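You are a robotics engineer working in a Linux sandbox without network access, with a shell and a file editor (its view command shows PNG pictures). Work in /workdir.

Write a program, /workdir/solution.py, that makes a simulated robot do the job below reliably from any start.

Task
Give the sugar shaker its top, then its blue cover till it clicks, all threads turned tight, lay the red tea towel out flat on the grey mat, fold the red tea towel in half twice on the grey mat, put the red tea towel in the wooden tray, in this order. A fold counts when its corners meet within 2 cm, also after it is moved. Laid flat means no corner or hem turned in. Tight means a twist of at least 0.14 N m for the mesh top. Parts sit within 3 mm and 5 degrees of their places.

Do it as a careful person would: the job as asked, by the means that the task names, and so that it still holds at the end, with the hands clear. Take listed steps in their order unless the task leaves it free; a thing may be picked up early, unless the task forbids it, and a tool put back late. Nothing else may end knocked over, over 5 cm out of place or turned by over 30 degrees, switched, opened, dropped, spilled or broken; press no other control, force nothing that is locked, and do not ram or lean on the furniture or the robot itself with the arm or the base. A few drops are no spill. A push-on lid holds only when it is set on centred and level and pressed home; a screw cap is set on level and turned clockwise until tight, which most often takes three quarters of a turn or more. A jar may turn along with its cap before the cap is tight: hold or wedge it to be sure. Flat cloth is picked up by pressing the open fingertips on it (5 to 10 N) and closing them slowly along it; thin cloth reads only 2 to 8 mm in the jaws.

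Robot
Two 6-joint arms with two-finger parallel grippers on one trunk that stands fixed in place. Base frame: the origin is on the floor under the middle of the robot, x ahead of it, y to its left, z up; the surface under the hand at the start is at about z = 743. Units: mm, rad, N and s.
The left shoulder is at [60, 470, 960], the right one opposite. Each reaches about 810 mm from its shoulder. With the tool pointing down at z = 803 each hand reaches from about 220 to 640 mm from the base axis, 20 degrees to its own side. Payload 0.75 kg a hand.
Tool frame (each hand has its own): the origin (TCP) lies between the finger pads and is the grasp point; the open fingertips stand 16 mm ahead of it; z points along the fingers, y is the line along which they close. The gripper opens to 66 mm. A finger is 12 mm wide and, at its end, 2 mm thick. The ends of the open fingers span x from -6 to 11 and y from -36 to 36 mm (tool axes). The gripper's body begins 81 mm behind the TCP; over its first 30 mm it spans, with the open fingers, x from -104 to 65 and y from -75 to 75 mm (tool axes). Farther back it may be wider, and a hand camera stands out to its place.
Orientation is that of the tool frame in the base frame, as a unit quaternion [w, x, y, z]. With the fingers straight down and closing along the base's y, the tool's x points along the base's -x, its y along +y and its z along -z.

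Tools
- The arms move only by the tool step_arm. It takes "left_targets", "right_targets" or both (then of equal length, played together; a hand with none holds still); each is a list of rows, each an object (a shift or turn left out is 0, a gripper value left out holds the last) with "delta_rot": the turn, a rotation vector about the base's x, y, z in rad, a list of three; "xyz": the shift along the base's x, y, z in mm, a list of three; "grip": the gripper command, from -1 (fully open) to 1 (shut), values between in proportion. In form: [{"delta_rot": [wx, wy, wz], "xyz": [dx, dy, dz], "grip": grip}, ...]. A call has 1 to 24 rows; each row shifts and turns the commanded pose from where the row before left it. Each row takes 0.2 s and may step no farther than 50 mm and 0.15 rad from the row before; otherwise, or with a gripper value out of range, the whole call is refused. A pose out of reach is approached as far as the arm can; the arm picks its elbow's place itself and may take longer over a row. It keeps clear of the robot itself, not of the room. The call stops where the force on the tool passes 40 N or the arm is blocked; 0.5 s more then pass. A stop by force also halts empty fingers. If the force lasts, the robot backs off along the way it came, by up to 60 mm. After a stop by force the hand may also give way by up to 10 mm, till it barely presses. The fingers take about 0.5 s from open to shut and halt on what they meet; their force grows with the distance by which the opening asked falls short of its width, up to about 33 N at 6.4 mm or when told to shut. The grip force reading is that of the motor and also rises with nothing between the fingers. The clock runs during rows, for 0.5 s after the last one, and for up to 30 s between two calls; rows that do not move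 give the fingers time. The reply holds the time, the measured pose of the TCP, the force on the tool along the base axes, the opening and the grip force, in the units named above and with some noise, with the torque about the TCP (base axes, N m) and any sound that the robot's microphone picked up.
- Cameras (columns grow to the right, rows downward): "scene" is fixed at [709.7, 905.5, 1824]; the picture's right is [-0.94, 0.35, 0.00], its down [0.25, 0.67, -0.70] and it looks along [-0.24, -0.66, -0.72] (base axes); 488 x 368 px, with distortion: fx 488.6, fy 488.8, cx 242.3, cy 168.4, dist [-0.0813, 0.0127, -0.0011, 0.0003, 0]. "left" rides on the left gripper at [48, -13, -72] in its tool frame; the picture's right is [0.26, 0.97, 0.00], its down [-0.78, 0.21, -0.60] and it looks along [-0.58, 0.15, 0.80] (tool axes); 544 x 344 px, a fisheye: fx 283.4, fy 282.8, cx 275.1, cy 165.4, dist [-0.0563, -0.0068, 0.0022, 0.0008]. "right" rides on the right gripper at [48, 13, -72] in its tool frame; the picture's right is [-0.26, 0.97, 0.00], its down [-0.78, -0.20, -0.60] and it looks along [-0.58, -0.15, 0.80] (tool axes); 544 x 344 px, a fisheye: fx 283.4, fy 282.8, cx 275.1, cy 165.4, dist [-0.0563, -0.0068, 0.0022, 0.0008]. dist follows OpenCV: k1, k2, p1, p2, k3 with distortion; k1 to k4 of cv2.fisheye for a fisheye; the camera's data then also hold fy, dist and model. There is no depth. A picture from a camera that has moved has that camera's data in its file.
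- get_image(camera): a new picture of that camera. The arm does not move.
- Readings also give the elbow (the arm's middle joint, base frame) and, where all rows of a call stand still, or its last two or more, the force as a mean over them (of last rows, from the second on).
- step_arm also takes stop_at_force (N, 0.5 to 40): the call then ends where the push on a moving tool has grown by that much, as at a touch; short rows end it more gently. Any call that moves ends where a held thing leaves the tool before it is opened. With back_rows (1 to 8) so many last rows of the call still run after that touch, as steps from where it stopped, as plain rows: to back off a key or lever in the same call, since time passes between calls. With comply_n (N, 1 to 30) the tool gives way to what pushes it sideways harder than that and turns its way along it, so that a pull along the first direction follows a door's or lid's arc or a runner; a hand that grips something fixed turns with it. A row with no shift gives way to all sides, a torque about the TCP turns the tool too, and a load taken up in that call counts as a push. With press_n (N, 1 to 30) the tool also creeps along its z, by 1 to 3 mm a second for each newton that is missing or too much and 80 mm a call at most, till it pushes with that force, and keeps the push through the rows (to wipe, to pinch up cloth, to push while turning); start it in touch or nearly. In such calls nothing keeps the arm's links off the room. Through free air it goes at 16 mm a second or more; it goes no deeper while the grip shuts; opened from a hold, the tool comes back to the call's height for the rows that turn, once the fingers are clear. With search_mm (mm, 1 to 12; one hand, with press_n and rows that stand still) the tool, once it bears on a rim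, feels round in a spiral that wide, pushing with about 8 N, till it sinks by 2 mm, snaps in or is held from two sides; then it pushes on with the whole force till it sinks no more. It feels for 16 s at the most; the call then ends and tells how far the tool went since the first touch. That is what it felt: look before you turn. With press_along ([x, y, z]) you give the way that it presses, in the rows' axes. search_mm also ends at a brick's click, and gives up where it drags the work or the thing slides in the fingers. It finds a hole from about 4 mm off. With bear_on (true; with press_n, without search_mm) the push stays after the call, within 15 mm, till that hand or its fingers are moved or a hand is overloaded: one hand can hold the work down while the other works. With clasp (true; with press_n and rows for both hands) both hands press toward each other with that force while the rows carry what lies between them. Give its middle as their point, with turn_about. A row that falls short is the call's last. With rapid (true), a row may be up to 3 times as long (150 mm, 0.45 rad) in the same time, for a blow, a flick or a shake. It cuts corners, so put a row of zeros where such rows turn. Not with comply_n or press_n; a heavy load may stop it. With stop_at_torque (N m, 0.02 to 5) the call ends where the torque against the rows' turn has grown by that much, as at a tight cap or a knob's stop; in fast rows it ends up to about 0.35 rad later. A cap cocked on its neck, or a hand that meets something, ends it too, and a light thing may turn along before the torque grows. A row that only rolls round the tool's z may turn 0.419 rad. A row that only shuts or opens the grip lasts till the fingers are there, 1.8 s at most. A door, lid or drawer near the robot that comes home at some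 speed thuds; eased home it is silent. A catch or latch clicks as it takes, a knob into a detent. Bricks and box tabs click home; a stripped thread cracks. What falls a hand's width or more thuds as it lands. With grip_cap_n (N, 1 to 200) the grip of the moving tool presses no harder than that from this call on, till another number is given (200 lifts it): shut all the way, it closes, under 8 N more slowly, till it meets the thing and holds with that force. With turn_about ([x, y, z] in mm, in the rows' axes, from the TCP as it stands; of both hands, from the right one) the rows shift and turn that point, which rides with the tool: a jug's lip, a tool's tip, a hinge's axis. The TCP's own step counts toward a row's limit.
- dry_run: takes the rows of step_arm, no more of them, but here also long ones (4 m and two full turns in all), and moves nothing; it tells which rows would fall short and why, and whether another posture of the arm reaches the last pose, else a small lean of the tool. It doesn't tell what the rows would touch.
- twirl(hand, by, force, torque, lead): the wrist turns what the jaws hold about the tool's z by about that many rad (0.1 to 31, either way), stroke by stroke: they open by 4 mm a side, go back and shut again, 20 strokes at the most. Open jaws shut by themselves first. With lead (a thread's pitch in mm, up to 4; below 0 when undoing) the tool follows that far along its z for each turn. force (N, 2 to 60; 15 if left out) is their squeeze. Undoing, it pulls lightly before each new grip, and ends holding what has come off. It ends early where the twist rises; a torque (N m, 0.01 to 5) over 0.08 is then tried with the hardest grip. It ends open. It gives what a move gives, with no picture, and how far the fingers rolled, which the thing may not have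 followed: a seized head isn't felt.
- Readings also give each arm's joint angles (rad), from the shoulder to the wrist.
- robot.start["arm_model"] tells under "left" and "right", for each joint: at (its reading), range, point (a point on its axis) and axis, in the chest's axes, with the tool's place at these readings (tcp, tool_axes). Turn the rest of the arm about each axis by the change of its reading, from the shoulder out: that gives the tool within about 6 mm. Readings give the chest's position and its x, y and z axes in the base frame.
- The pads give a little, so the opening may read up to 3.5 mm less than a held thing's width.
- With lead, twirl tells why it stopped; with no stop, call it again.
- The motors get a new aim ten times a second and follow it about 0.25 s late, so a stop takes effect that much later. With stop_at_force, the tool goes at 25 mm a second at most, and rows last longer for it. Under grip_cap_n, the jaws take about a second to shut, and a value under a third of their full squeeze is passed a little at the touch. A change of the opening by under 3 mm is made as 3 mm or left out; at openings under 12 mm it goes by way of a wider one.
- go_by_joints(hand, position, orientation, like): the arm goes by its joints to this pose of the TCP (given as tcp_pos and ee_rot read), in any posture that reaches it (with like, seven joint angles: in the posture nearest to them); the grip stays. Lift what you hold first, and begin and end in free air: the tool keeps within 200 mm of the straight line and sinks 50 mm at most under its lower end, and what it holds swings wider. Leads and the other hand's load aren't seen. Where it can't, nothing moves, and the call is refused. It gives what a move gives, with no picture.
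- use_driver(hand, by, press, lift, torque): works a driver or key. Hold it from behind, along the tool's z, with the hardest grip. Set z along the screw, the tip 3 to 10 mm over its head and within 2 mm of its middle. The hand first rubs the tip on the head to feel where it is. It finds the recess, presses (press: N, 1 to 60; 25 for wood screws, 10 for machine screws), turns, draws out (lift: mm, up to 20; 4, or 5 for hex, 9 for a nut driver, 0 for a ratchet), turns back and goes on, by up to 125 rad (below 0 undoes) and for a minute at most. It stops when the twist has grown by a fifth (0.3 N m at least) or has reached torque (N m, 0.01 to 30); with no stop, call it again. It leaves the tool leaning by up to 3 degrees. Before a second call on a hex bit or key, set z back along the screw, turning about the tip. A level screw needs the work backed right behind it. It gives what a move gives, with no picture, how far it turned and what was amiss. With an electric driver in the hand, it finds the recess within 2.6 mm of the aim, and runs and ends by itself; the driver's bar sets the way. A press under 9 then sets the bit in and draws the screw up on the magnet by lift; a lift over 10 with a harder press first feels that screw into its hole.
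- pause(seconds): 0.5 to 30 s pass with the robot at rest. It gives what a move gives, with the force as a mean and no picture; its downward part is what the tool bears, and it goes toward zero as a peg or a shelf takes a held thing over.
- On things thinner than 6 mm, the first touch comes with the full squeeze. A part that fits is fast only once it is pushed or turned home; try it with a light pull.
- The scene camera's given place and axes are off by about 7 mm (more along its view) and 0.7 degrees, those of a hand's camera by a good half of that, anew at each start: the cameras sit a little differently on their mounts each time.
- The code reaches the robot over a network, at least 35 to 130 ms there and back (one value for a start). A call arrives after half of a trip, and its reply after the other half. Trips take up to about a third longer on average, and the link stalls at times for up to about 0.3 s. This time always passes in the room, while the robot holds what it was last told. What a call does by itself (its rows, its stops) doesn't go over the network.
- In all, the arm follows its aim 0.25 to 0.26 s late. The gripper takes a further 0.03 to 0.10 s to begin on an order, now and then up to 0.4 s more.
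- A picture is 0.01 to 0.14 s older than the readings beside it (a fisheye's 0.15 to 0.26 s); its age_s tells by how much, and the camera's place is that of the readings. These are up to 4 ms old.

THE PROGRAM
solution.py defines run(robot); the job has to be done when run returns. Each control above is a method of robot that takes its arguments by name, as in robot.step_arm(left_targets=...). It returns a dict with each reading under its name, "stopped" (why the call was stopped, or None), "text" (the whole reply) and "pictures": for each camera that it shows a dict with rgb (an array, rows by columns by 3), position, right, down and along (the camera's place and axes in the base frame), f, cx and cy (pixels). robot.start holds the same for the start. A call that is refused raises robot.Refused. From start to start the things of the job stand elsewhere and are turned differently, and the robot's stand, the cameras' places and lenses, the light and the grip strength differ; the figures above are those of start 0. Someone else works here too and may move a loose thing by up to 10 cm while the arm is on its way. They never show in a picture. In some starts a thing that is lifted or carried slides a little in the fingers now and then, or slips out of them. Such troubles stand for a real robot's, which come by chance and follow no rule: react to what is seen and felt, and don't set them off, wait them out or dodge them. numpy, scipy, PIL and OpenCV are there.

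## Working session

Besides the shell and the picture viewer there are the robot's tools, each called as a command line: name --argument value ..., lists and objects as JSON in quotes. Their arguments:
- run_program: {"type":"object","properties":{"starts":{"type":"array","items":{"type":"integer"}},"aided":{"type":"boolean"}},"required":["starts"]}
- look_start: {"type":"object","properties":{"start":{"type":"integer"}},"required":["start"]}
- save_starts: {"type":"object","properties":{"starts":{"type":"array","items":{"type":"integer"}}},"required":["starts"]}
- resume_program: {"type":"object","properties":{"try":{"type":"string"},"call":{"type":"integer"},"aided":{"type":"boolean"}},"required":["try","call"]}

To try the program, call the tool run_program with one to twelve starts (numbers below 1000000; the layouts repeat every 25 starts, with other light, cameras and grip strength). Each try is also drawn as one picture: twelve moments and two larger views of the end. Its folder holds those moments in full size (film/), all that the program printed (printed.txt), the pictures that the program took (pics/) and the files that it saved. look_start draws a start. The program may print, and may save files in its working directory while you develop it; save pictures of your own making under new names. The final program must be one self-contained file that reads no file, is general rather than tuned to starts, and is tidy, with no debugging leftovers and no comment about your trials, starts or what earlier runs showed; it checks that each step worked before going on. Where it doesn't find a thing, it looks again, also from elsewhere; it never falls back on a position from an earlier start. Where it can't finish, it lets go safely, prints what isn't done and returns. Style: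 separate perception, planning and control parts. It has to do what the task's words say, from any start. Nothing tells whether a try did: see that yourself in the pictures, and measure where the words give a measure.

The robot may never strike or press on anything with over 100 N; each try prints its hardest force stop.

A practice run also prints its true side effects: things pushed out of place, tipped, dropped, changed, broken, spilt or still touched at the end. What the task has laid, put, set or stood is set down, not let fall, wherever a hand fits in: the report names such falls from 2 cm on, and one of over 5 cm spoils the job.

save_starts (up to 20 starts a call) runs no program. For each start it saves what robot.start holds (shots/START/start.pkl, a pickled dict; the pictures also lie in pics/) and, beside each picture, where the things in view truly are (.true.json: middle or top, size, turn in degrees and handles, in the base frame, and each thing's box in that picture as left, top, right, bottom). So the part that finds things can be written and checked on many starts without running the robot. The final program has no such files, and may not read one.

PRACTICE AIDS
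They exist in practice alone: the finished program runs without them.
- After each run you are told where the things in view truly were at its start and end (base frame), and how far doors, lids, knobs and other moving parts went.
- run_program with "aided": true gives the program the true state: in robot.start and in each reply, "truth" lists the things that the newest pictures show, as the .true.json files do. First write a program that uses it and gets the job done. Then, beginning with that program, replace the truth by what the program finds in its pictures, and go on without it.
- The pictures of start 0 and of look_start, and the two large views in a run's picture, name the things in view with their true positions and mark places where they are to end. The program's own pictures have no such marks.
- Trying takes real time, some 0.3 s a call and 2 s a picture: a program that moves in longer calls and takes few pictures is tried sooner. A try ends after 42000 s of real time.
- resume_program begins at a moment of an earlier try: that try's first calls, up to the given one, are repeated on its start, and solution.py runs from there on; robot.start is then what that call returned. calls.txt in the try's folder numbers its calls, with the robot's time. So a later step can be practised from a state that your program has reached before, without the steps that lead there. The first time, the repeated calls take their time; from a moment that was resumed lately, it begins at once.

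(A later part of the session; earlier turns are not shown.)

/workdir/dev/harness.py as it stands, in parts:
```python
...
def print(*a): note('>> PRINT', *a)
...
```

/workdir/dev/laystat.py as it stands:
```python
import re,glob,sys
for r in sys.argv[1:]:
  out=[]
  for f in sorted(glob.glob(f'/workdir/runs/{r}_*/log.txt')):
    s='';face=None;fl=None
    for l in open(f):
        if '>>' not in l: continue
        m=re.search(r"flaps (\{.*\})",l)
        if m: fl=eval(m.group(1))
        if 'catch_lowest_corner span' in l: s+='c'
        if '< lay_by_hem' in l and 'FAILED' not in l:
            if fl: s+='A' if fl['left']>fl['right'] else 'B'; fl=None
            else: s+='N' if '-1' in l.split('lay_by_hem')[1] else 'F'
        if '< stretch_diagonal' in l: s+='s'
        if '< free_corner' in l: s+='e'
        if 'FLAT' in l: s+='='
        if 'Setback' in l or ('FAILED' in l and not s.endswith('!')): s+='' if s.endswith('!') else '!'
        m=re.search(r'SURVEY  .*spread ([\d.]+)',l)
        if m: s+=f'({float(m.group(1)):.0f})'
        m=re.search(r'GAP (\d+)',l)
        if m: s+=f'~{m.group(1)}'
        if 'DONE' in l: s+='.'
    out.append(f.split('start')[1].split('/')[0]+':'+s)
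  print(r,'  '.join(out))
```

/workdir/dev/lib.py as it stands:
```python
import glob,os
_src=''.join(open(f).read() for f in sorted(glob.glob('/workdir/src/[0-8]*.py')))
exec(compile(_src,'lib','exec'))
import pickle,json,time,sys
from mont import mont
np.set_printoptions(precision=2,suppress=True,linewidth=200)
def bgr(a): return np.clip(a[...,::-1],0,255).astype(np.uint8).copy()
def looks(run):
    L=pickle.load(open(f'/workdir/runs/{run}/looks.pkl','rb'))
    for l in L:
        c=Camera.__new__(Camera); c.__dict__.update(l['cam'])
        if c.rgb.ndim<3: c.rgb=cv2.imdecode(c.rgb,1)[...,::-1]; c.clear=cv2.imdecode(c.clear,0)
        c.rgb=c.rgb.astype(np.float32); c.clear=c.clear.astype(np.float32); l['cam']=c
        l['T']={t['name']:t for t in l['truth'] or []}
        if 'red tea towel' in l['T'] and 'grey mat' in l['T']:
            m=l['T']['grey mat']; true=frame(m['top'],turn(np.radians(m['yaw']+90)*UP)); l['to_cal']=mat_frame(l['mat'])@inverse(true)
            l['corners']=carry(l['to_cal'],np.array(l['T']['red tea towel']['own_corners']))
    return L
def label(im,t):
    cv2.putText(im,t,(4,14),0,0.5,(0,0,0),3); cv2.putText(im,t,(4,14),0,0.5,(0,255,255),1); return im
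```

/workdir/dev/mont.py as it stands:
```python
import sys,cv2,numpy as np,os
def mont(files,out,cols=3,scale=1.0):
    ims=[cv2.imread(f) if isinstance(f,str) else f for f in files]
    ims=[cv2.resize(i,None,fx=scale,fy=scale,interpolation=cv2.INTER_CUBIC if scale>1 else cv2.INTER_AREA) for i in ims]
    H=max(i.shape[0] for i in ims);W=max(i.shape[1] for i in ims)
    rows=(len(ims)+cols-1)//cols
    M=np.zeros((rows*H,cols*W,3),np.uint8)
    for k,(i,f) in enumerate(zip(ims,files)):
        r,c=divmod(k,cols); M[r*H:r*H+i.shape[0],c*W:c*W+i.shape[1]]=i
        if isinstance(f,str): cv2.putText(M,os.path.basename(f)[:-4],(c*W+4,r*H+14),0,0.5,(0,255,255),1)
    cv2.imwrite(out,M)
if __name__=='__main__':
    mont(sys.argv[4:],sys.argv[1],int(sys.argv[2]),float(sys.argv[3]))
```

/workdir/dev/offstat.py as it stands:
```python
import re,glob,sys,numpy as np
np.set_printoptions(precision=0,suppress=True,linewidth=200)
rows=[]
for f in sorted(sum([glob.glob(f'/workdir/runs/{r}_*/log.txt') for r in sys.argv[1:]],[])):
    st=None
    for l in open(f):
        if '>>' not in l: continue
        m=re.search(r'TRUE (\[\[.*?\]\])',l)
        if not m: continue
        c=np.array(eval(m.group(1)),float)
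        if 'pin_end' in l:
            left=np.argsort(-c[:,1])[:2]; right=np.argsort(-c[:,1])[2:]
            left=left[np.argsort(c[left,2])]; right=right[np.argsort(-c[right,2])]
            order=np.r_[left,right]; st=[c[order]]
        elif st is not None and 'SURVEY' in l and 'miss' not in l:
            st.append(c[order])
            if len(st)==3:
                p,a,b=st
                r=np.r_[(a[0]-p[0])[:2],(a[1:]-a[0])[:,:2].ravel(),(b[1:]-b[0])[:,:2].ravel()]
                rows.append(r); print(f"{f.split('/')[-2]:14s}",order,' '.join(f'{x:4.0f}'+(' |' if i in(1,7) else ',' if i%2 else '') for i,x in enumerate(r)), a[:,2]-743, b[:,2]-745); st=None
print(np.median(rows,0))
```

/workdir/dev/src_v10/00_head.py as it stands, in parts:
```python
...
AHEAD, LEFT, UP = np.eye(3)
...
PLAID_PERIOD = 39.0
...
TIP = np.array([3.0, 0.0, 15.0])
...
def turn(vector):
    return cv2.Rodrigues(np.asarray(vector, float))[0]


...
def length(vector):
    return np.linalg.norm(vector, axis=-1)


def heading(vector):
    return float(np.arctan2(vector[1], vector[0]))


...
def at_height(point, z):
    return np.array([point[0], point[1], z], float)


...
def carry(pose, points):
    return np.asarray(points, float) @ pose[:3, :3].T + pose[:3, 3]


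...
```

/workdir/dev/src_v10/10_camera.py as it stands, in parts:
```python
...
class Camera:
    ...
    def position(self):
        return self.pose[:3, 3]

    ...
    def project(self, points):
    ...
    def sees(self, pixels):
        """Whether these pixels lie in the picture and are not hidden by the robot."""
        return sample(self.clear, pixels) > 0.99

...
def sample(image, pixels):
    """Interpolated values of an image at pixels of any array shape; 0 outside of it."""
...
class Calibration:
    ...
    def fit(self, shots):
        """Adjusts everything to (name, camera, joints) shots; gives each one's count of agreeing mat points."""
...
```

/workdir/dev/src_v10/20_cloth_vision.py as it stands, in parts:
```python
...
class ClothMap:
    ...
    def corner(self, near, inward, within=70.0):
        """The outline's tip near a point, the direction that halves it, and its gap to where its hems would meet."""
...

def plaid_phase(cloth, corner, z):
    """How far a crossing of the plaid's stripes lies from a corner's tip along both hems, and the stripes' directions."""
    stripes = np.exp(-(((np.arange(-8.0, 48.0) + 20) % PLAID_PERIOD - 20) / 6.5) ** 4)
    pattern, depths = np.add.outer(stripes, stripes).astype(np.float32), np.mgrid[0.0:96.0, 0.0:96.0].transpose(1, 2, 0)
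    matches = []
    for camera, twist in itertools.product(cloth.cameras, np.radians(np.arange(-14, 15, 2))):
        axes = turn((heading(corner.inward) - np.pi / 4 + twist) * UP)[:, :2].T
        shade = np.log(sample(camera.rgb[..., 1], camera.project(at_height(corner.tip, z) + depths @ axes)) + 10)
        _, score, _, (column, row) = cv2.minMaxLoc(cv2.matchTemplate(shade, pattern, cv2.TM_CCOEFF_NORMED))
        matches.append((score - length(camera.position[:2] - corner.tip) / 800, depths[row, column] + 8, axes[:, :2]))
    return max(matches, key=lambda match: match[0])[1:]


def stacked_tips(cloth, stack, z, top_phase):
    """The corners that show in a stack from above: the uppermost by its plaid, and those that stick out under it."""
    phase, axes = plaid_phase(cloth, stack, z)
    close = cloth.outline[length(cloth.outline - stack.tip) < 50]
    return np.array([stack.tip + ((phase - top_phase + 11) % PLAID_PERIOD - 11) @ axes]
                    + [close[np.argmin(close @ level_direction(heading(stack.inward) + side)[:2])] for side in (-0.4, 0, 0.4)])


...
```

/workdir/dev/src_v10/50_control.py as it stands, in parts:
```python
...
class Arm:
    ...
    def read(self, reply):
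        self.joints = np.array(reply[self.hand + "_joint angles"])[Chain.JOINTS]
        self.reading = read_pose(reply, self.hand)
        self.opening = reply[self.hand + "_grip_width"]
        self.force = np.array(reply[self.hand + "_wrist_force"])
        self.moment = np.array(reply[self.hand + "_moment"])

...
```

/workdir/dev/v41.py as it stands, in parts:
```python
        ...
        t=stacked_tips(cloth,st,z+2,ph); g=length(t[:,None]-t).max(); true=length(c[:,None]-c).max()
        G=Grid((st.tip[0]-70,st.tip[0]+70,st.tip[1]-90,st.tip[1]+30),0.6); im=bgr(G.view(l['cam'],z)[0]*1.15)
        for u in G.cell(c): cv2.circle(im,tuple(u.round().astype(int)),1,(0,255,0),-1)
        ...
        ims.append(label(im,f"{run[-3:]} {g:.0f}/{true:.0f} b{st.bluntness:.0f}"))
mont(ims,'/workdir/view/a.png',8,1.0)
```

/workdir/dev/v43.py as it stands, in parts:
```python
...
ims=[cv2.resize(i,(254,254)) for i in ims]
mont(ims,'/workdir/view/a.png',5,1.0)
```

```bash
cd /workdir/dev && cat > v45.py <<'EOF'
from lib import *
ims=[]
for run in sys.argv[1:]:
    L=looks(run)
    i=[i for i,l in enumerate(L) if l['tag']=='pin_end'][0]
    for l in (L[i-2],L[i-1],L[i]):
        t=carry(L[i-1 if l is L[i] else L.index(l) if 0 else (i-2 if l is L[i-2] else i-1)]['poses']['left'],TIP)+[30,-20,0]
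        x,y=l['cam'].project(t[None])[0]; r=55 if l['name']=='scene' else 130
        k=420/(2*r); im=cv2.warpAffine(bgr(l['cam'].rgb*1.15),np.array([[k,0,-k*(x-r)],[0,k,-k*(y-r)]]),(420,420),flags=cv2.INTER_CUBIC)
        for p in l['cam'].project(l['corners']): cv2.circle(im,tuple(((p-[x-r,y-r])*k).round().astype(int)),2,(0,255,0),-1)
        ims.append(label(im,f"{run} {l['tag']}"))
        print(run,l['tag'],l['corners'].round().tolist(),carry(l['poses']['left'],TIP).round())
mont(ims,'/workdir/view/a.png',3,1.0)
EOF
python3 v45.py 065_start103 065_start163 065_start167; for s in 103 163 167; do grep -B3 -A32 "smooth_towel FLAT" ../runs/065_start$s/log.txt | grep -v "^.*look " | cut -c1-250 | sed 's/M\[[^]]*\]//g; s/ r p.*//' | head -19; done
```

```text
065_start103 truth [[306.0, -246.0, 744.0], [553.0, -245.0, 744.0], [528.0, 169.0, 744.0], [312.0, 168.0, 752.0]] [434. 146. 746.]
065_start103 strip [[441.0, -315.0, 741.0], [449.0, -310.0, 743.0], [428.0, 107.0, 745.0], [448.0, 99.0, 744.0]] [325.  80. 753.]
065_start103 pin_end [[441.0, -315.0, 741.0], [449.0, -310.0, 743.0], [426.0, 105.0, 747.0], [443.0, 100.0, 744.0]] [405. 113. 846.]
065_start163 truth [[375.0, -300.0, 749.0], [612.0, -285.0, 744.0], [589.0, 128.0, 744.0], [349.0, 112.0, 751.0]] [470. 101. 747.]
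065_start163 strip [[491.0, -343.0, 744.0], [495.0, -342.0, 745.0], [495.0, 70.0, 744.0], [476.0, 70.0, 744.0]] [374.  52. 750.]
065_start163 pin_end [[491.0, -343.0, 744.0], [495.0, -342.0, 745.0], [495.0, 70.0, 744.0], [477.0, 70.0, 744.0]] [450.  83. 845.]
065_start167 truth [[313.0, -240.0, 748.0], [558.0, -240.0, 744.0], [557.0, 175.0, 744.0], [312.0, 176.0, 745.0]] [435. 158. 747.]
065_start167 strip [[442.0, -316.0, 741.0], [448.0, -316.0, 742.0], [445.0, 98.0, 745.0], [442.0, 99.0, 744.0]] [321.  80. 754.]
065_start167 pin_end [[442.0, -316.0, 741.0], [448.0, -316.0, 742.0], [446.0, 98.0, 745.0], [443.0, 99.0, 744.0]] [397. 112. 845.]
[319 455s] >> SURVEY miss 3 dent 5 [1, 4, 8, 2] [[281.0, 282.0], [411.0, 411.0]] TRUE [[283, -244, 744], [566, -253, 744], [570, 160, 744], [286, 166, 752]] [283, 414, 284, 411] top 752.0 open 1.0 spread 504.8
[319 455s] >> < smooth_towel FLAT
[319 455s] >> SURVEY miss 3 dent 5 [1, 4, 8, 2] [[281.0, 282.0], [411.0, 411.0]] TRUE [[283, -244, 744], [566, -253, 744], [570, 160, 744], [286, 166, 752]] [283, 414, 284, 411] top 752.0 open 1.0 spread 504.8
[320 460s]    . step_arm  [21] 3.7s
[321 462s]    . step_arm  [5, 5] 1.3s l p[427.1, 149.5, 809.7] F[-5.6, 5.5, 1.2]  w45.9 g0.1
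[322 463s]    . step_arm  [4, 4] 0.9s l p[431.1, 148.0, 771.7] F[-0.8, 0.6, 2.9]  w45.9 g0.1
[323 464s]    . step_arm  [2, 2] 1.5s l p[432.3, 147.4, 760.4] F[0.9, -0.5, 2.9]  w45.9 g0.0
[324 465s]    . step_arm {'press_n': 7.0, 'press_along': [0.0, 0.0, -1.0]} [3, 3] 3.7s l p[433.9, 146.7, 759.5] F[-0.1, 1.3, 14.2]  w46.1 g0.7
[325 474s]    . step_arm {'press_n': 7.0, 'press_along': [0.0, 0.0, -1.0]} [12, 12] 26.2s l p[433.7, 145.0, 759.3] F[-0.4, 0.5, 11.0]  w2.6 g33.3
[326 481s]    . step_arm  [3, 3] 19.9s l p[433.9, 145.2, 759.4] F[-1.9, 0.9, 2.8]  w2.6 g28.3
[327 482s]    . pause {'seconds': 0.5} [] 3.4s l p[433.9, 145.2, 759.4] F[-1.0, 0.9, 2.4]  w2.6 g28.4
[328 482s] >> < pinch True aim [array([429, 148, 745]), array([ 424, -236,  745])] lean [0.0, 0.5] l:w2.6 tip[433 146 746] c2@97 r:w2.4 tip[ 428 -235  748] c0@123
[329 486s]    . step_arm  [15, 15] 11.8s l p[516.9, 86.9, 906.1] F[-10.9, 8.8, -1.8]  w2.6 g28.2
[330 489s]    . step_arm  [12, 12] 8.5s l p[339.2, 80.3, 771.3] F[2.5, -6.2, -3.2]  w2.4 g28.1
[331 490s]    . step_arm  [4, 4] 3.7s l p[321.5, 79.0, 765.6] F[1.3, -1.2, 3.2]  w2.4 g28.3
[332 490s] >> < fold_lengthwise STRIP TRUE [[441, -315, 741], [449, -310, 743], [427, 106, 745], [447, 98, 744]] [10, 418, 22, 414] top 766.0 open 0.5 spread 422.3
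[333 492s]    . step_arm  [1] 3.5s l p[320.7, 78.7, 764.3] F[0.3, -2.3, 2.0]  w14.5 g0.1 
[334 493s]    . step_arm  [5] 4.1s l p[295.0, 79.9, 828.8] F[3.0, -5.4, -4.1]  w14.5 g0.0 
[335 496s]    . step_arm  [9] 5.4s l p[408.1, 111.1, 858.9] F[-7.3, 7.5, -1.0]  w65.8 g0.0 
[360 526s] >> SURVEY miss 7 dent 8 [7, 4, 3, 5] [[276.0, 271.0], [407.0, 404.0]] TRUE [[350, -296, 749], [622, -279, 744], [606, 128, 744], [329, 109, 751]] [273, 408, 278, 407] top 754.0 open 0.98 spread 496.3
[360 526s] >> < smooth_towel FLAT
[360 526s] >> SURVEY miss 7 dent 8 [7, 4, 3, 5] [[276.0, 271.0], [407.0, 404.0]] TRUE [[350, -296, 749], [622, -279, 744], [606, 128, 744], [329, 109, 751]] [273, 408, 278, 407] top 754.0 open 0.98 spread 496.3
[361 531s]    . step_arm  [19] 3.1s
[362 532s]    . step_arm  [5, 5] 1.1s l p[467.3, 107.6, 807.4] F[-7.9, 6.4, 0.9]  w45.9 g0.2
[363 534s]    . step_arm  [4, 4] 0.9s l p[468.5, 107.4, 774.6] F[2.3, -1.1, 3.1]  w45.9 g0.0
[364 535s]    . step_arm  [2, 2] 1.5s l p[467.5, 107.1, 761.4] F[-6.3, 5.6, 6.5]  w45.9 g0.1
[365 536s]    . step_arm {'press_n': 7.0, 'press_along': [0.0, 0.0, -1.0]} [3, 3] 3.3s l p[469.2, 105.7, 761.1] F[-0.6, 1.1, 8.3]  w45.9 g0.2
[366 542s]    . step_arm {'press_n': 7.0, 'press_along': [0.0, 0.0, -1.0]} [12, 12] 20.5s l p[469.3, 104.0, 761.1] F[-0.7, 1.1, 9.6]  w2.5 g32.5
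[367 544s]    . step_arm  [3, 3] 5.5s l p[469.5, 104.1, 761.1] F[3.7, -4.0, 9.1]  w2.5 g33.0
[368 545s]    . pause {'seconds': 0.5} [] 2.5s l p[469.5, 104.1, 761.1] F[3.5, -3.6, 9.3]  w2.5 g32.9
[369 545s] >> < pinch True aim [array([469, 103, 745]), array([ 486, -275,  745])] lean [0.0, 0.5] l:w2.5 tip[470 100 746] c3@121 r:w2.5 tip[ 491 -275  748] c0@120
[370 549s]    . step_arm  [16, 16] 11.6s l p[570.6, 65.5, 909.0] F[-12.1, 6.5, 0.5]  w2.5 g33.1
[371 552s]    . step_arm  [12, 12] 9.3s l p[387.8, 59.5, 773.8] F[5.0, -7.8, -3.7]  w2.5 g33.2
[372 554s]    . step_arm  [4, 4] 4.3s l p[370.4, 59.1, 765.4] F[1.1, -1.5, 3.4]  w2.5 g32.8
[373 555s]    . step_arm  [3] 4.0s l p[369.5, 59.4, 761.5] F[-2.7, 3.4, 2.6]  w2.5 g33.1 
[374 555s] >> < fold_lengthwise STRIP TRUE [[491, -342, 744], [495, -341, 745], [495, 70, 744], [476, 70, 744]] [4, 412, 19, 413] top 765.0 open 0.49 spread 413.4
[375 556s]    . step_arm  [1] 3.1s l p[369.7, 59.1, 761.3] F[-2.9, 3.1, 3.0]  w14.3 g0.0 
[376 558s]    . step_arm  [5] 4.0s l p[344.4, 58.9, 828.2] F[3.6, -6.8, -2.6]  w14.3 g0.0 
[393 602s] >> SURVEY miss 5 dent 7 [1, 3, 0, 4] [[283.0, 279.0], [410.0, 410.0]] TRUE [[289, -231, 748], [569, -243, 744], [579, 169, 744], [294, 179, 745]] [280, 412, 285, 411] top 751.0 open 0.99 spread 504.6
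[393 602s] >> < smooth_towel FLAT
[393 602s] >> SURVEY miss 5 dent 7 [1, 3, 0, 4] [[283.0, 279.0], [410.0, 410.0]] TRUE [[289, -231, 748], [569, -243, 744], [579, 169, 744], [294, 179, 745]] [280, 412, 285, 411] top 751.0 open 0.99 spread 504.6
[394 607s]    . step_arm  [21] 3.6s
[395 609s]    . step_arm  [5, 5] 1.2s l p[434.2, 153.0, 808.2] F[-5.9, 4.3, 2.0]  w45.8 g0.0
[396 610s]    . step_arm  [4, 4] 1.3s l p[441.0, 153.6, 773.1] F[-2.6, 0.4, 2.8]  w45.8 g0.0
[397 612s]    . step_arm  [3] 0.9s l p[441.5, 153.4, 773.3] F[5.3, -5.0, -3.2]  w45.8 g0.1 
[398 613s]    . step_arm  [3] 0.9s l p[438.6, 154.5, 772.0] F[8.2, -5.6, -3.2]  w45.8 g0.1 
[399 614s]    . step_arm  [2, 2] 1.6s l p[438.9, 153.7, 760.8] F[1.9, -0.8, 3.0]  w45.8 g0.1
[400 615s]    . step_arm {'press_n': 7.0, 'press_along': [0.0, 0.0, -1.0]} [3, 3] 3.6s l p[440.2, 152.8, 760.3] F[0.1, 0.5, 11.2]  w46.0 g0.2
[401 621s]    . step_arm {'press_n': 7.0, 'press_along': [0.0, 0.0, -1.0]} [12, 12] 18.4s l p[438.3, 152.2, 760.2] F[-4.1, 3.0, 9.7]  w2.5 g33.2
[402 624s]    . step_arm  [3, 3] 9.6s l p[438.4, 152.2, 760.3] F[2.1, -1.8, 7.2]  w2.5 g33.3
[403 625s]    . pause {'seconds': 0.5} [] 4.2s l p[438.4, 152.2, 760.3] F[1.9, -1.4, 5.5]  w2.5 g32.6
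[404 625s] >> < pinch True aim [array([435, 159, 745]), array([ 431, -224,  745])] lean [0.0, 0.5] l:w2.5 tip[435 157 746] c2@123 r:w2.5 tip[ 434 -225  748] c0@123
[405 629s]    . step_arm  [15, 15] 11.1s l p[519.1, 80.6, 907.6] F[-12.5, 8.7, -1.4]  w2.5 g32.6
[406 632s]    . step_arm  [12, 12] 10.5s l p[331.8, 78.8, 769.5] F[1.4, 0.0, -1.5]  w2.5 g32.6
[407 634s]    . step_arm  [4, 4] 4.5s l p[313.7, 73.2, 765.2] F[1.4, -2.8, 1.6]  w2.5 g33.0
[408 634s] >> < fold_lengthwise STRIP TRUE [[442, -316, 741], [448, -315, 742], [444, 97, 745], [441, 98, 744]] [6, 414, 3, 415] top 768.0 open 0.49 spread 415.0
[409 634s]    . step_arm  [1] 2.7s l p[313.4, 73.1, 765.2] F[1.1, 0.1, 2.2]  w14.4 g0.0 
```

View /workdir/view/a.png

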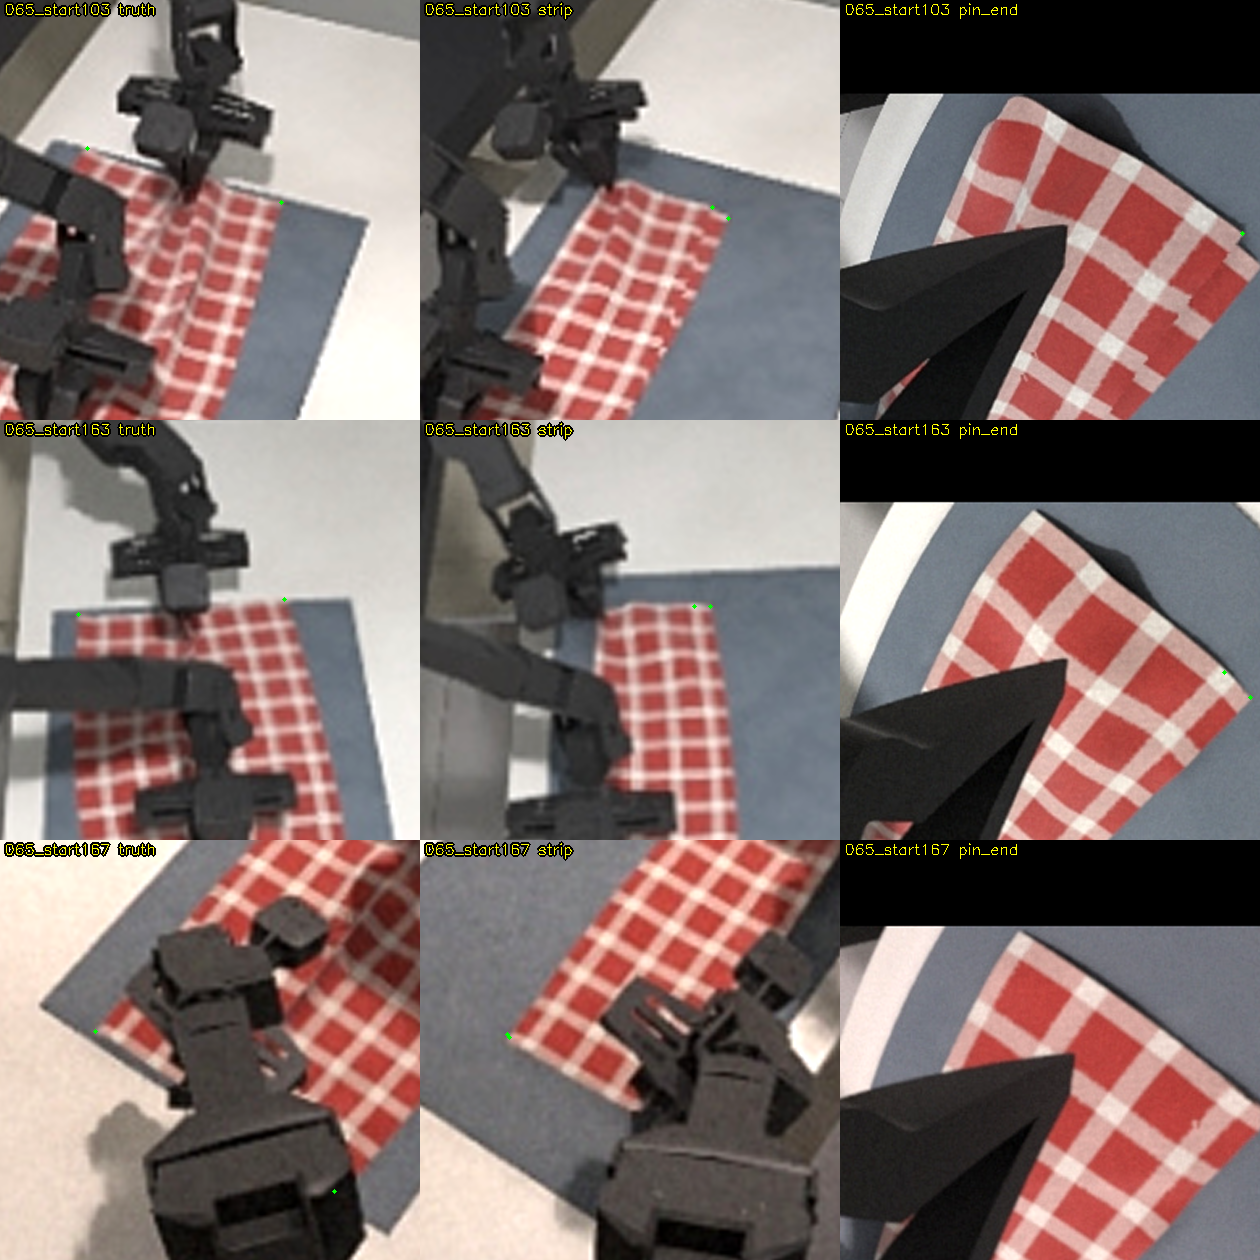

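```bash
cd /workdir/dev && python3 laystat.py 060 063 064 065; python3 offstat.py 063 064 | cut -c1-110; cat > pinchstat.py <<'EOF'
import re,glob,sys
out=[]
for f in sorted(sum([glob.glob(f'/workdir/runs/{r}_*/log.txt') for r in sys.argv[1:]],[])):
    L=[l for l in open(f) if 'step_arm' in l or '< pinch' in l]
    for i,l in enumerate(L):
        if '< pinch' in l and 'FAILED' not in l:
            g=lambda s:re.findall(r'w([\d.]+) g([\d.]+)',s); t=lambda s:int(re.search(r' (\d+)s\]',s).group(1))
            for a,b in zip(g(L[i-2]),g(L[i-1])): out.append((float(a[0]),float(a[1]),float(b[0]),float(b[1]),t(L[i-1])-t(L[i-2])))
print(len(out)); print([o for o in sorted(out) if o[1]<20 or o[4]>3 or abs(o[0]-o[2])>0.3])
EOF
python3 pinchstat.py 060 063 064 065
```

```text
060 100:ccBsNsFs=(30)(24)!cccAsNs  101:!ccAss=(17)(11).  103:!  104:ccBsNsNsNsc!ccAsss=  106:c!cccAs=(10)(12).  107:ccA=(16)(13).  108:ccAs=(22)(9).  110:ccANsssFNccBFccA!  111:ccBs=(10)(7).  113:!ccBNsNsssF=(20)(18)!cc  114:!  123:cccAs=(11)(8).
063 139:ccAs=(70)(73).  140:ccAs=(12)(10).  141:ccA=(22)(12).  142:cccBsNs=(17)(14).  143:ccBsssNsss=(14)(14).  144:ccB=(18)(20).  145:ccA=(19)(23).  146:ccB=(13)(25).  147:ccA=(12)(11).  148:cccBs=(12)(10).  149:ccAss=(14)(9)!ccA=  150:ccB=(46)(26).
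064 151:ccBsssNs=  152:ccAs=(8)(6).  153:ccBNs=(12)(18).  154:ccAss=(20)(20).  155:ccAs=(21)(24).  156:c!  157:ccBs=(13)(16).  158:ccBs=(11)(11).  159:ccBF=(8)(11).  160:ccAs=(15)(18).  161:cc  162:ccBs=(14)(15).
065 103:!ccAs=(34)~5(36)~21.  114:!ccBsNNccBNFNscc  163:!ccA=(32)~22(21)~18.  165:ccBFs=(11)~14(12)~10.  166:ccBNsssFsFccA=(14)~16(19)~18.  167:!cccAs=(25)~13(22)~15.  168:!ccB(494)(494)ccBss=(10)~3(14)~7.  169:ccBFs=(12)~4(8)~2.  170:ccBs=(13)~10(10)~14.  171:!ccB=(18)~18(28)~8.  172:ccA=(18)~20(24)~33!ccA(443)N(385)c!  173:ccBs=(11)~10(15)~11.
063_start139   [3 2 1 0]  -13   13 |    2    3,   -4  -67,   12   -8 |   -3    0,   63  -31,   17    3, [1. 3.
063_start140   [3 2 1 0]  -14   14 |    1   -2,   11    5,   12    1 |    0   -1,   -1    9,    3    8, [1. 2.
063_start141   [3 2 1 0]   -7    8 |    3    4,   11  -17,   12   -4 |   -3    1,    9    1,    7    1, [1. 3.
063_start142   [3 2 0 1]  -11   17 |    3   -5,   11   -3,   14   -4 |    0    4,    8    1,   10    2, [ 2.  
063_start143   [2 3 0 1]   -2    4 |   -1    2,    6   13,    6    7 |    1   -3,    0   -7,    7   -9, [1. 2.
063_start144   [2 3 1 0]  -16   19 |    2    0,   15   -9,   11   -3 |    2    0,   18    7,   10    4, [1. 3.
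063_start145   [3 2 1 0]  -17   20 |   -1    3,   14   -9,   14   -9 |   -1   -2,   16    5,   22    3, [1. 2.
063_start146   [2 3 0 1]   -6    8 |    2   -1,    4   -7,    5  -10 |    1    0,   18   -9,   21  -12, [1. 2.
063_start147   [3 2 1 0]   -5    7 |   -3    4,    5   -5,    8    3 |    0   -5,    5   -1,    8    0, [1. 4.
063_start148   [2 3 1 0]   -7   10 |    3   -1,    9   -1,    4   10 |    0    1,   -4    5,   -9    3, [1. 2.
063_start149   [3 2 1 0]   -9   11 |    1    2,    5   12,    6   11 |   -1   -1,   -5    1,   -4    1, [1. 2.
063_start150   [2 3 1 0]  -11   12 |    4   -1,    1  -35,    1   11 |    3    2,   16  -16,    4  -20, [ 3.  
064_start152   [3 2 1 0]    0    2 |    4    0,    7    0,    5   -1 |    0    0,   -2    1,    0   -1, [1. 2.
064_start153   [2 3 0 1]    2    0 |   -1    3,   -6    2,   -1    4 |    0   -3,    4  -16,    3  -15, [ 1.  
064_start154   [3 2 1 0]    0    1 |    2   -2,   -5  -19,   -2   -1 |    0   -1,   14  -14,   -4   -7, [1. 2.
064_start155   [3 2 1 0]    1    0 |    5   -1,  -10   13,    0    5 |    2    2,  -15  -13,   -2  -12, [1. 2.
064_start157   [2 3 0 1]    2    0 |    1    2,  -10    8,   -3    5 |   -1    0,    0  -15,    1  -12, [1. 3.
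064_start158   [2 3 0 1]    2    1 |    3    1,   -5    8,   -2    5 |   -1    0,   -6   -9,   -4   -7, [1. 3.
064_start159   [2 3 0 1]    1    0 |    3    1,   -4    4,   -1    3 |   -1    1,   -5   -9,   -2   -8, [1. 3.
064_start160   [3 2 1 0]    1    0 |    4   -3,   -7  -13,   -5    0 |    3    1,   -9  -13,   -2  -14, [1. 2.
064_start162   [2 3 1 0]   -1    2 |    3    4,    1   11,   -1   14 |   -3    0,  -10   -4,  -13   -6, [1. 3.
[-5.  7.  2.  1.  4. -1.  5.  3.  0.  0.  0. -7.  3. -6.]
262
[(1.6, 4.1, 1.2, 33.0, 3), (1.8, 12.4, 1.8, 32.6, 6), (1.9, 12.7, 1.7, 33.0, 2), (2.0, 4.3, 2.0, 23.2, 2), (2.0, 12.4, 1.8, 32.4, 6), (2.0, 12.9, 1.7, 32.8, 2), (2.0, 14.1, 1.6, 32.1, 2), (2.0, 14.4, 1.6, 33.9, 1), (2.0, 14.9, 1.8, 19.1, 2), (2.0, 20.2, 1.7, 33.5, 2), (2.1, 7.4, 2.0, 23.7, 2), (2.1, 27.8, 2.8, 6.0, 6), (2.1, 31.7, 2.8, 9.1, 6), (2.2, 5.7, 1.4, 33.4, 1), (2.2, 9.8, 1.7, 33.3, 2), (2.2, 10.4, 2.0, 31.5, 2), (2.2, 13.0, 1.9, 33.3, 2), (2.2, 15.4, 1.9, 30.9, 2), (2.2, 19.2, 2.2, 20.3, 1), (2.2, 24.6, 2.6, 24.5, 1), (2.2, 28.7, 2.6, 9.1, 6), (2.2, 32.6, 3.0, 5.3, 6), (2.2, 32.8, 2.6, 10.7, 6), (2.2, 33.1, 2.5, 9.9, 6), (2.2, 33.4, 3.1, 3.4, 6), (2.3, 4.4, 1.7, 33.1, 1), (2.3, 4.7, 1.7, 31.8, 3), (2.3, 8.3, 2.1, 30.1, 1), (2.3, 9.7, 2.0, 27.9, 7), (2.3, 14.9, 2.0, 30.7, 1), (2.3, 23.7, 2.9, 3.8, 7), (2.3, 27.5, 2.8, 7.5, 6), (2.3, 30.2, 1.9, 26.5, 2), (2.3, 32.7, 2.7, 9.7, 7), (2.3, 32.8, 2.7, 8.4, 6), (2.3, 32.8, 2.9, 33.1, 1), (2.3, 33.0, 3.0, 4.1, 6), (2.3, 33.4, 3.1, 3.2, 7), (2.4, 7.4, 1.9, 29.4, 3), (2.4, 11.5, 2.4, 25.7, 1), (2.4, 12.6, 2.2, 31.3, 1), (2.4, 13.5, 2.4, 22.4, 6), (2.4, 16.3, 3.1, 3.4, 6), (2.4, 18.6, 2.0, 32.6, 1), (2.4, 23.6, 3.5, 3.2, 6), (2.4, 25.7, 2.6, 9.2, 6), (2.4, 26.0, 2.9, 5.6, 6), (2.4, 26.2, 2.4, 26.0, 6), (2.4, 32.5, 2.4, 27.4, 7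), (2.4, 33.4, 2.4, 27.8, 7), (2.5, 6.9, 2.2, 27.7, 2), (2.5, 7.3, 2.2, 25.9, 2), (2.5, 8.6, 2.3, 25.7, 2), (2.5, 9.1, 2.2, 26.2, 6), (2.5, 9.2, 2.1, 30.0, 1), (2.5, 10.8, 2.0, 27.1, 6), (2.5, 10.8, 2.3, 30.1, 1), (2.5, 11.4, 2.2, 32.7, 3), (2.5, 11.7, 2.3, 27.4, 7), (2.5, 11.9, 2.2, 28.0, 1), (2.5, 12.2, 2.3, 27.0, 2), (2.5, 12.6, 2.3, 27.2, 1), (2.5, 12.8, 2.5, 32.8, 2), (2.5, 13.4, 2.2, 28.7, 6), (2.5, 13.8, 2.3, 27.3, 1), (2.5, 14.0, 2.3, 23.6, 7), (2.5, 24.1, 2.5, 24.1, 7), (2.5, 33.3, 1.4, 33.1, 2), (2.6, 4.0, 2.0, 26.5, 2), (2.6, 6.7, 2.3, 30.6, 7), (2.6, 8.2, 2.3, 23.9, 2), (2.6, 10.5, 2.3, 27.7, 6), (2.6, 10.6, 2.2, 32.8, 2), (2.6, 11.6, 2.2, 27.4, 6), (2.6, 12.0, 2.2, 33.0, 3), (2.6, 12.0, 2.3, 21.0, 7), (2.6, 12.2, 2.2, 29.1, 2), (2.6, 12.4, 2.3, 33.2, 2), (2.6, 12.7, 2.3, 33.1, 2), (2.6, 13.2, 2.4, 22.8, 2), (2.6, 25.4, 2.3, 32.7, 2), (2.6, 29.2, 2.2, 28.8, 2), (2.6, 33.3, 2.6, 28.3, 7), (2.7, 3.3, 2.2, 24.4, 2), (2.7, 4.4, 2.3, 25.5, 2), (2.7, 5.9, 2.4, 22.8, 2), (2.7, 6.2, 2.0, 18.7, 6), (2.7, 7.3, 2.3, 18.9, 2), (2.7, 7.7, 2.7, 19.1, 6), (2.7, 8.0, 2.4, 19.7, 3), (2.7, 8.1, 2.1, 25.2, 7), (2.7, 8.6, 2.1, 22.7, 6), (2.7, 9.4, 2.3, 26.8, 6), (2.7, 9.6, 2.5, 29.9, 1), (2.7, 9.6, 2.6, 26.3, 2), (2.7, 10.2, 2.5, 27.2, 7), (2.7, 10.4, 2.4, 26.2, 7), (2.7, 10.8, 2.4, 28.6, 7), (2.7, 11.0, 2.5, 23.2, 6), (2.7, 11.1, 2.4, 22.1, 7), (2.7, 11.7, 2.4, 25.0, 7), (2.7, 13.4, 2.4, 26.6, 7), (2.8, 3.9, 1.9, 25.2, 2), (2.8, 5.3, 2.4, 32.2, 2), (2.8, 5.6, 2.4, 24.6, 1), (2.8, 6.5, 2.2, 25.3, 2), (2.8, 6.5, 2.2, 28.1, 2), (2.8, 6.9, 2.2, 29.0, 6), (2.8, 7.3, 2.2, 25.8, 6), (2.8, 7.4, 2.2, 28.1, 2), (2.8, 7.7, 2.4, 23.9, 2), (2.8, 7.7, 2.4, 23.9, 3), (2.8, 8.6, 2.5, 27.8, 1), (2.8, 8.7, 2.4, 26.1, 6), (2.8, 9.0, 2.5, 19.6, 6), (2.8, 10.0, 2.5, 27.7, 6), (2.8, 14.1, 2.4, 29.1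, 6), (2.9, 2.8, 2.6, 22.0, 1), (2.9, 3.2, 2.4, 16.1, 2), (2.9, 3.5, 2.2, 21.8, 2), (2.9, 3.8, 2.2, 21.9, 1), (2.9, 4.4, 1.6, 22.5, 2), (2.9, 5.0, 1.6, 27.9, 1), (2.9, 5.0, 2.6, 16.6, 7), (2.9, 5.3, 2.0, 14.6, 3), (2.9, 6.8, 2.5, 18.7, 7), (2.9, 6.9, 2.1, 30.1, 1), (2.9, 7.4, 2.6, 26.1, 6), (2.9, 7.6, 2.4, 20.8, 2), (2.9, 7.9, 2.6, 26.9, 6), (2.9, 8.4, 2.4, 25.8, 6), (2.9, 8.9, 2.4, 21.8, 2), (3.0, 3.5, 1.7, 16.4, 6), (3.0, 4.3, 2.4, 23.0, 11), (3.0, 4.6, 2.4, 23.2, 2), (3.0, 5.4, 2.6, 15.2, 2), (3.0, 5.6, 2.2, 32.7, 2), (3.0, 6.5, 2.6, 16.8, 6), (3.0, 7.6, 2.6, 24.4, 3), (3.0, 9.2, 2.3, 23.9, 2), (3.1, 3.2, 2.4, 24.3, 2), (3.1, 4.1, 2.5, 26.6, 2), (3.1, 4.8, 2.6, 26.7, 3), (3.1, 4.9, 2.7, 14.2, 7), (3.1, 5.5, 1.7, 33.2, 2), (3.1, 6.0, 2.7, 20.8, 3), (3.1, 6.3, 2.4, 20.1, 3), (3.1, 6.7, 2.4, 22.9, 2), (3.1, 9.3, 2.5, 19.7, 3), (3.1, 13.6, 2.8, 33.1, 3), (3.2, 4.0, 1.7, 19.0, 2), (3.2, 4.1, 2.5, 25.2, 7), (3.2, 4.2, 2.3, 32.0, 1), (3.2, 5.7, 2.6, 17.5, 7), (3.2, 32.6, 5.7, 4.9, 6), (3.4, 3.7, 2.5, 22.3, 2), (3.4, 3.8, 2.7, 20.1, 7), (3.5, 2.5, 2.6, 19.0, 2), (3.5, 3.8, 2.6, 22.1, 2), (3.5, 4.7, 2.4, 28.4, 1), (3.5, 11.2, 3.1, 28.2, 2), (3.6, 5.0, 2.4, 24.0, 2), (3.6, 8.3, 3.1, 29.8, 2), (3.6, 12.0, 2.9, 26.5, 2), (3.8, 3.4, 2.6, 21.8, 2), (3.9, 10.3, 3.1, 25.3, 2), (4.0, 4.7, 2.2, 21.3, 2), (4.0, 4.8, 2.4, 22.0, 3), (4.0, 5.7, 2.6, 14.6, 2), (4.0, 7.1, 3.4, 17.6, 2), (4.0, 7.8, 3.4, 26.8, 1), (4.0, 18.3, 5.8, 4.2, 6), (4.1, 19.9, 4.8, 5.2, 7), (4.1, 25.9, 3.4, 33.3, 2), (4.1, 33.2, 4.4, 20.1, 2), (4.2, 3.2, 2.4, 30.7, 2), (4.2, 3.7, 2.5, 19.5, 2), (4.2, 19.9, 5.0, 4.7, 6), (4.3, 10.6, 3.4, 32.8, 1), (4.3, 32.7, 4.7, 21.0, 2), (4.4, 0.0, 2.6, 16.5, 6), (4.4, 3.8, 2.4, 26.1, 2), (4.4, 4.3, 2.2, 33.1, 2), (4.6, 9.0, 3.8, 32.9, 2), (4.8, 4.8, 2.7, 15.5, 11), (4.8, 17.3, 4.1,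 27.8, 2), (4.9, 7.4, 3.9, 25.1, 2), (5.0, 3.7, 3.8, 33.0, 2), (5.2, 0.1, 2.6, 19.6, 6), (5.3, 5.8, 2.9, 26.0, 3), (6.1, 18.1, 6.1, 14.4, 2), (6.7, 13.1, 1.7, 25.3, 2), (7.0, 26.6, 7.6, 18.4, 2), (7.3, 22.7, 3.5, 31.7, 2), (7.8, 19.9, 2.4, 6.2, 12), (7.8, 20.1, 3.7, 32.9, 3), (7.8, 29.3, 8.4, 26.7, 2), (7.8, 32.5, 4.1, 5.5, 6), (7.9, 14.7, 7.6, 12.3, 2), (8.0, 12.2, 7.7, 12.0, 1), (8.8, 5.6, 6.4, 8.1, 6), (21.1, 2.7, 3.8, 4.2, 7), (43.2, 0.0, 43.9, 0.1, 2), (43.4, 0.1, 43.6, 0.0, 1), (43.5, 0.1, 44.2, 0.2, 2), (43.7, 0.0, 43.9, 0.1, 1), (43.8, 0.1, 44.5, 0.1, 2)]
```

```bash
cd /workdir/dev && sed -i "s/mont(ims,'\/workdir\/view\/a.png',8,1.0)/mont(ims,'\/workdir\/view\/a.png',7,1.0)/; s/G=Grid((st.tip\[0\]-70,st.tip\[0\]+70,st.tip\[1\]-90,st.tip\[1\]+30),0.6)/G=Grid((st.tip[0]-60+45*st.inward[0],st.tip[0]+60+45*st.inward[0],st.tip[1]-100,st.tip[1]+25),0.6)/" v41.py && python3 v41.py inspect_packet '065*'
```

```text
103 [29. 14.]; 163 [27. 13.]; 165 [17. 14.]; 166 [19. 16.]; 167 [28. 12.]; 168 [30. 15.]; 169 [19. 16.]; 170 [18. 14.]; 171 [16. 15.]; 172 [25. 11.]; 173 [18. 14.]; 
```

View /workdir/view/a.png

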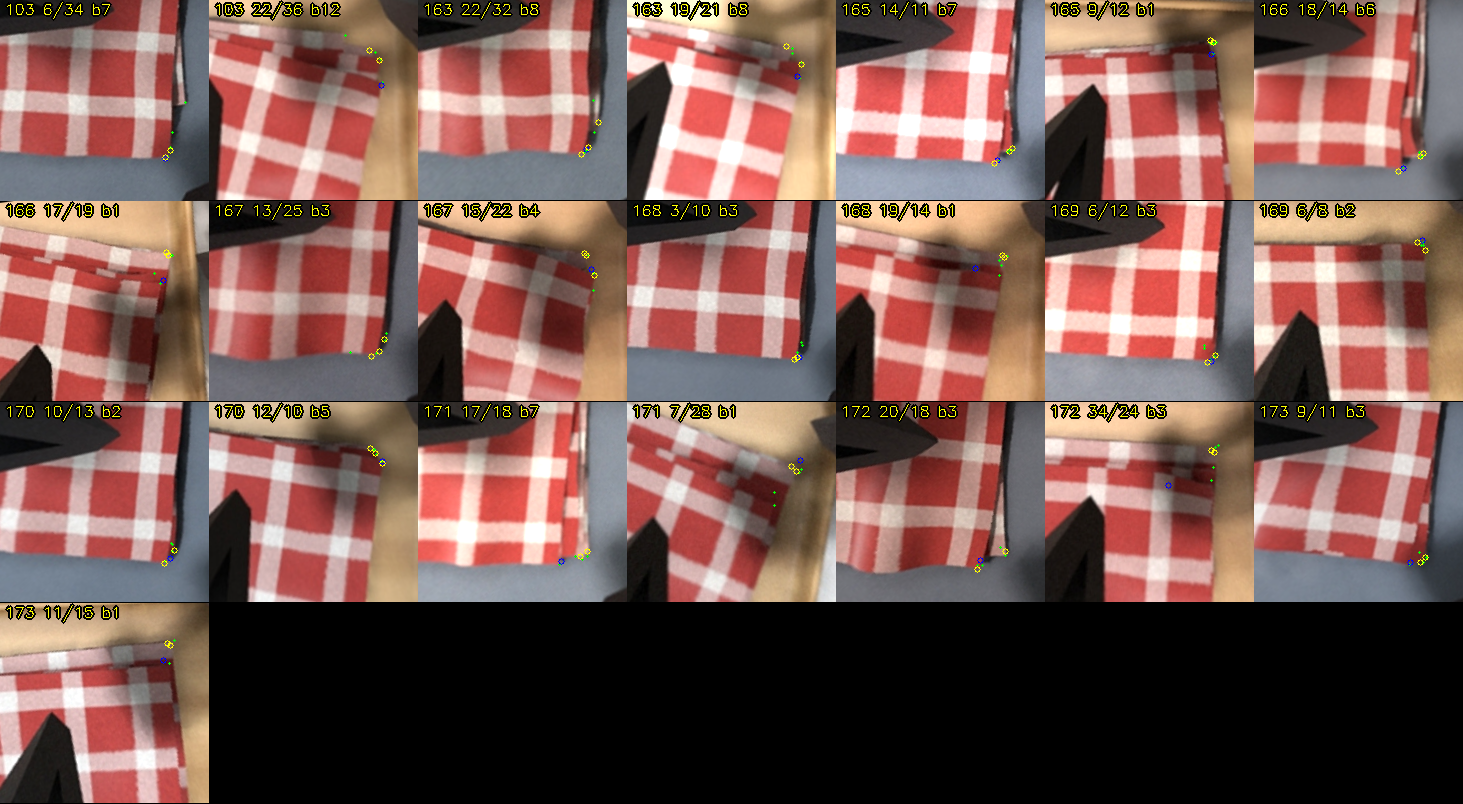

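```bash
cd /workdir && python3 - <<'EOF'
f='src/20_cloth_vision.py'; s=open(f).read()
a=s.index('def plaid_phase'); b=s.index('def stacked_tips')
s=s[:a]+'''def plaid_phase(cloth, corner, z):
    """How far a crossing of the plaid's stripes lies from a corner's tip along both hems, and the stripes' directions."""
    camera = min(cloth.cameras, key=lambda camera: length(camera.position[:2] - corner.tip))
    depths, fits = np.mgrid[14.0:92.0, 14.0:92.0].reshape(2, -1).T, []
    angles = 2 * np.pi * depths / PLAID_PERIOD
    waves = np.c_[np.sin(angles), np.cos(angles), np.ones(len(depths))]
    for twist in np.radians(np.arange(-16, 17, 2)):
        axes = turn((heading(corner.inward) - np.pi / 4 + twist) * UP)[:, :2].T
        pixels = camera.project(at_height(corner.tip, z) + depths[None] @ axes)
        red, green, _ = np.log(sample(camera.rgb, pixels)[0] + 10).T
        weights = camera.sees(pixels)[0] * np.exp(-(length(depths - 42) / 42) ** 2)
        terms = np.linalg.lstsq(waves * weights[:, None], (green - red) * weights, rcond=None)[0]
        misfit = length((waves @ terms - green + red) * weights) / (length(weights) + 1e-9)
        fits.append((misfit, np.arctan2(terms[:2], terms[2:4]) * PLAID_PERIOD / (2 * np.pi), axes[:, :2]))
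    return min(fits, key=lambda fit: fit[0])[1:]


'''+s[b:]
open(f,'w').write(s)
EOF
cd dev; python3 v41.py inspect_packet '065*'
```

```text
103 [29.05 14.19]; 163 [27.41 13.32]; 165 [17.05 14.45]; 166 [19.77 14.19]; 167 [27.94 11.74]; 168 [30.63 13.97]; 169 [18.21 15.99]; 170 [17.58 14.04]; 171 [15.77 14.48]; 172 [25.17 10.81]; 173 [16.37 15.26]; 
```

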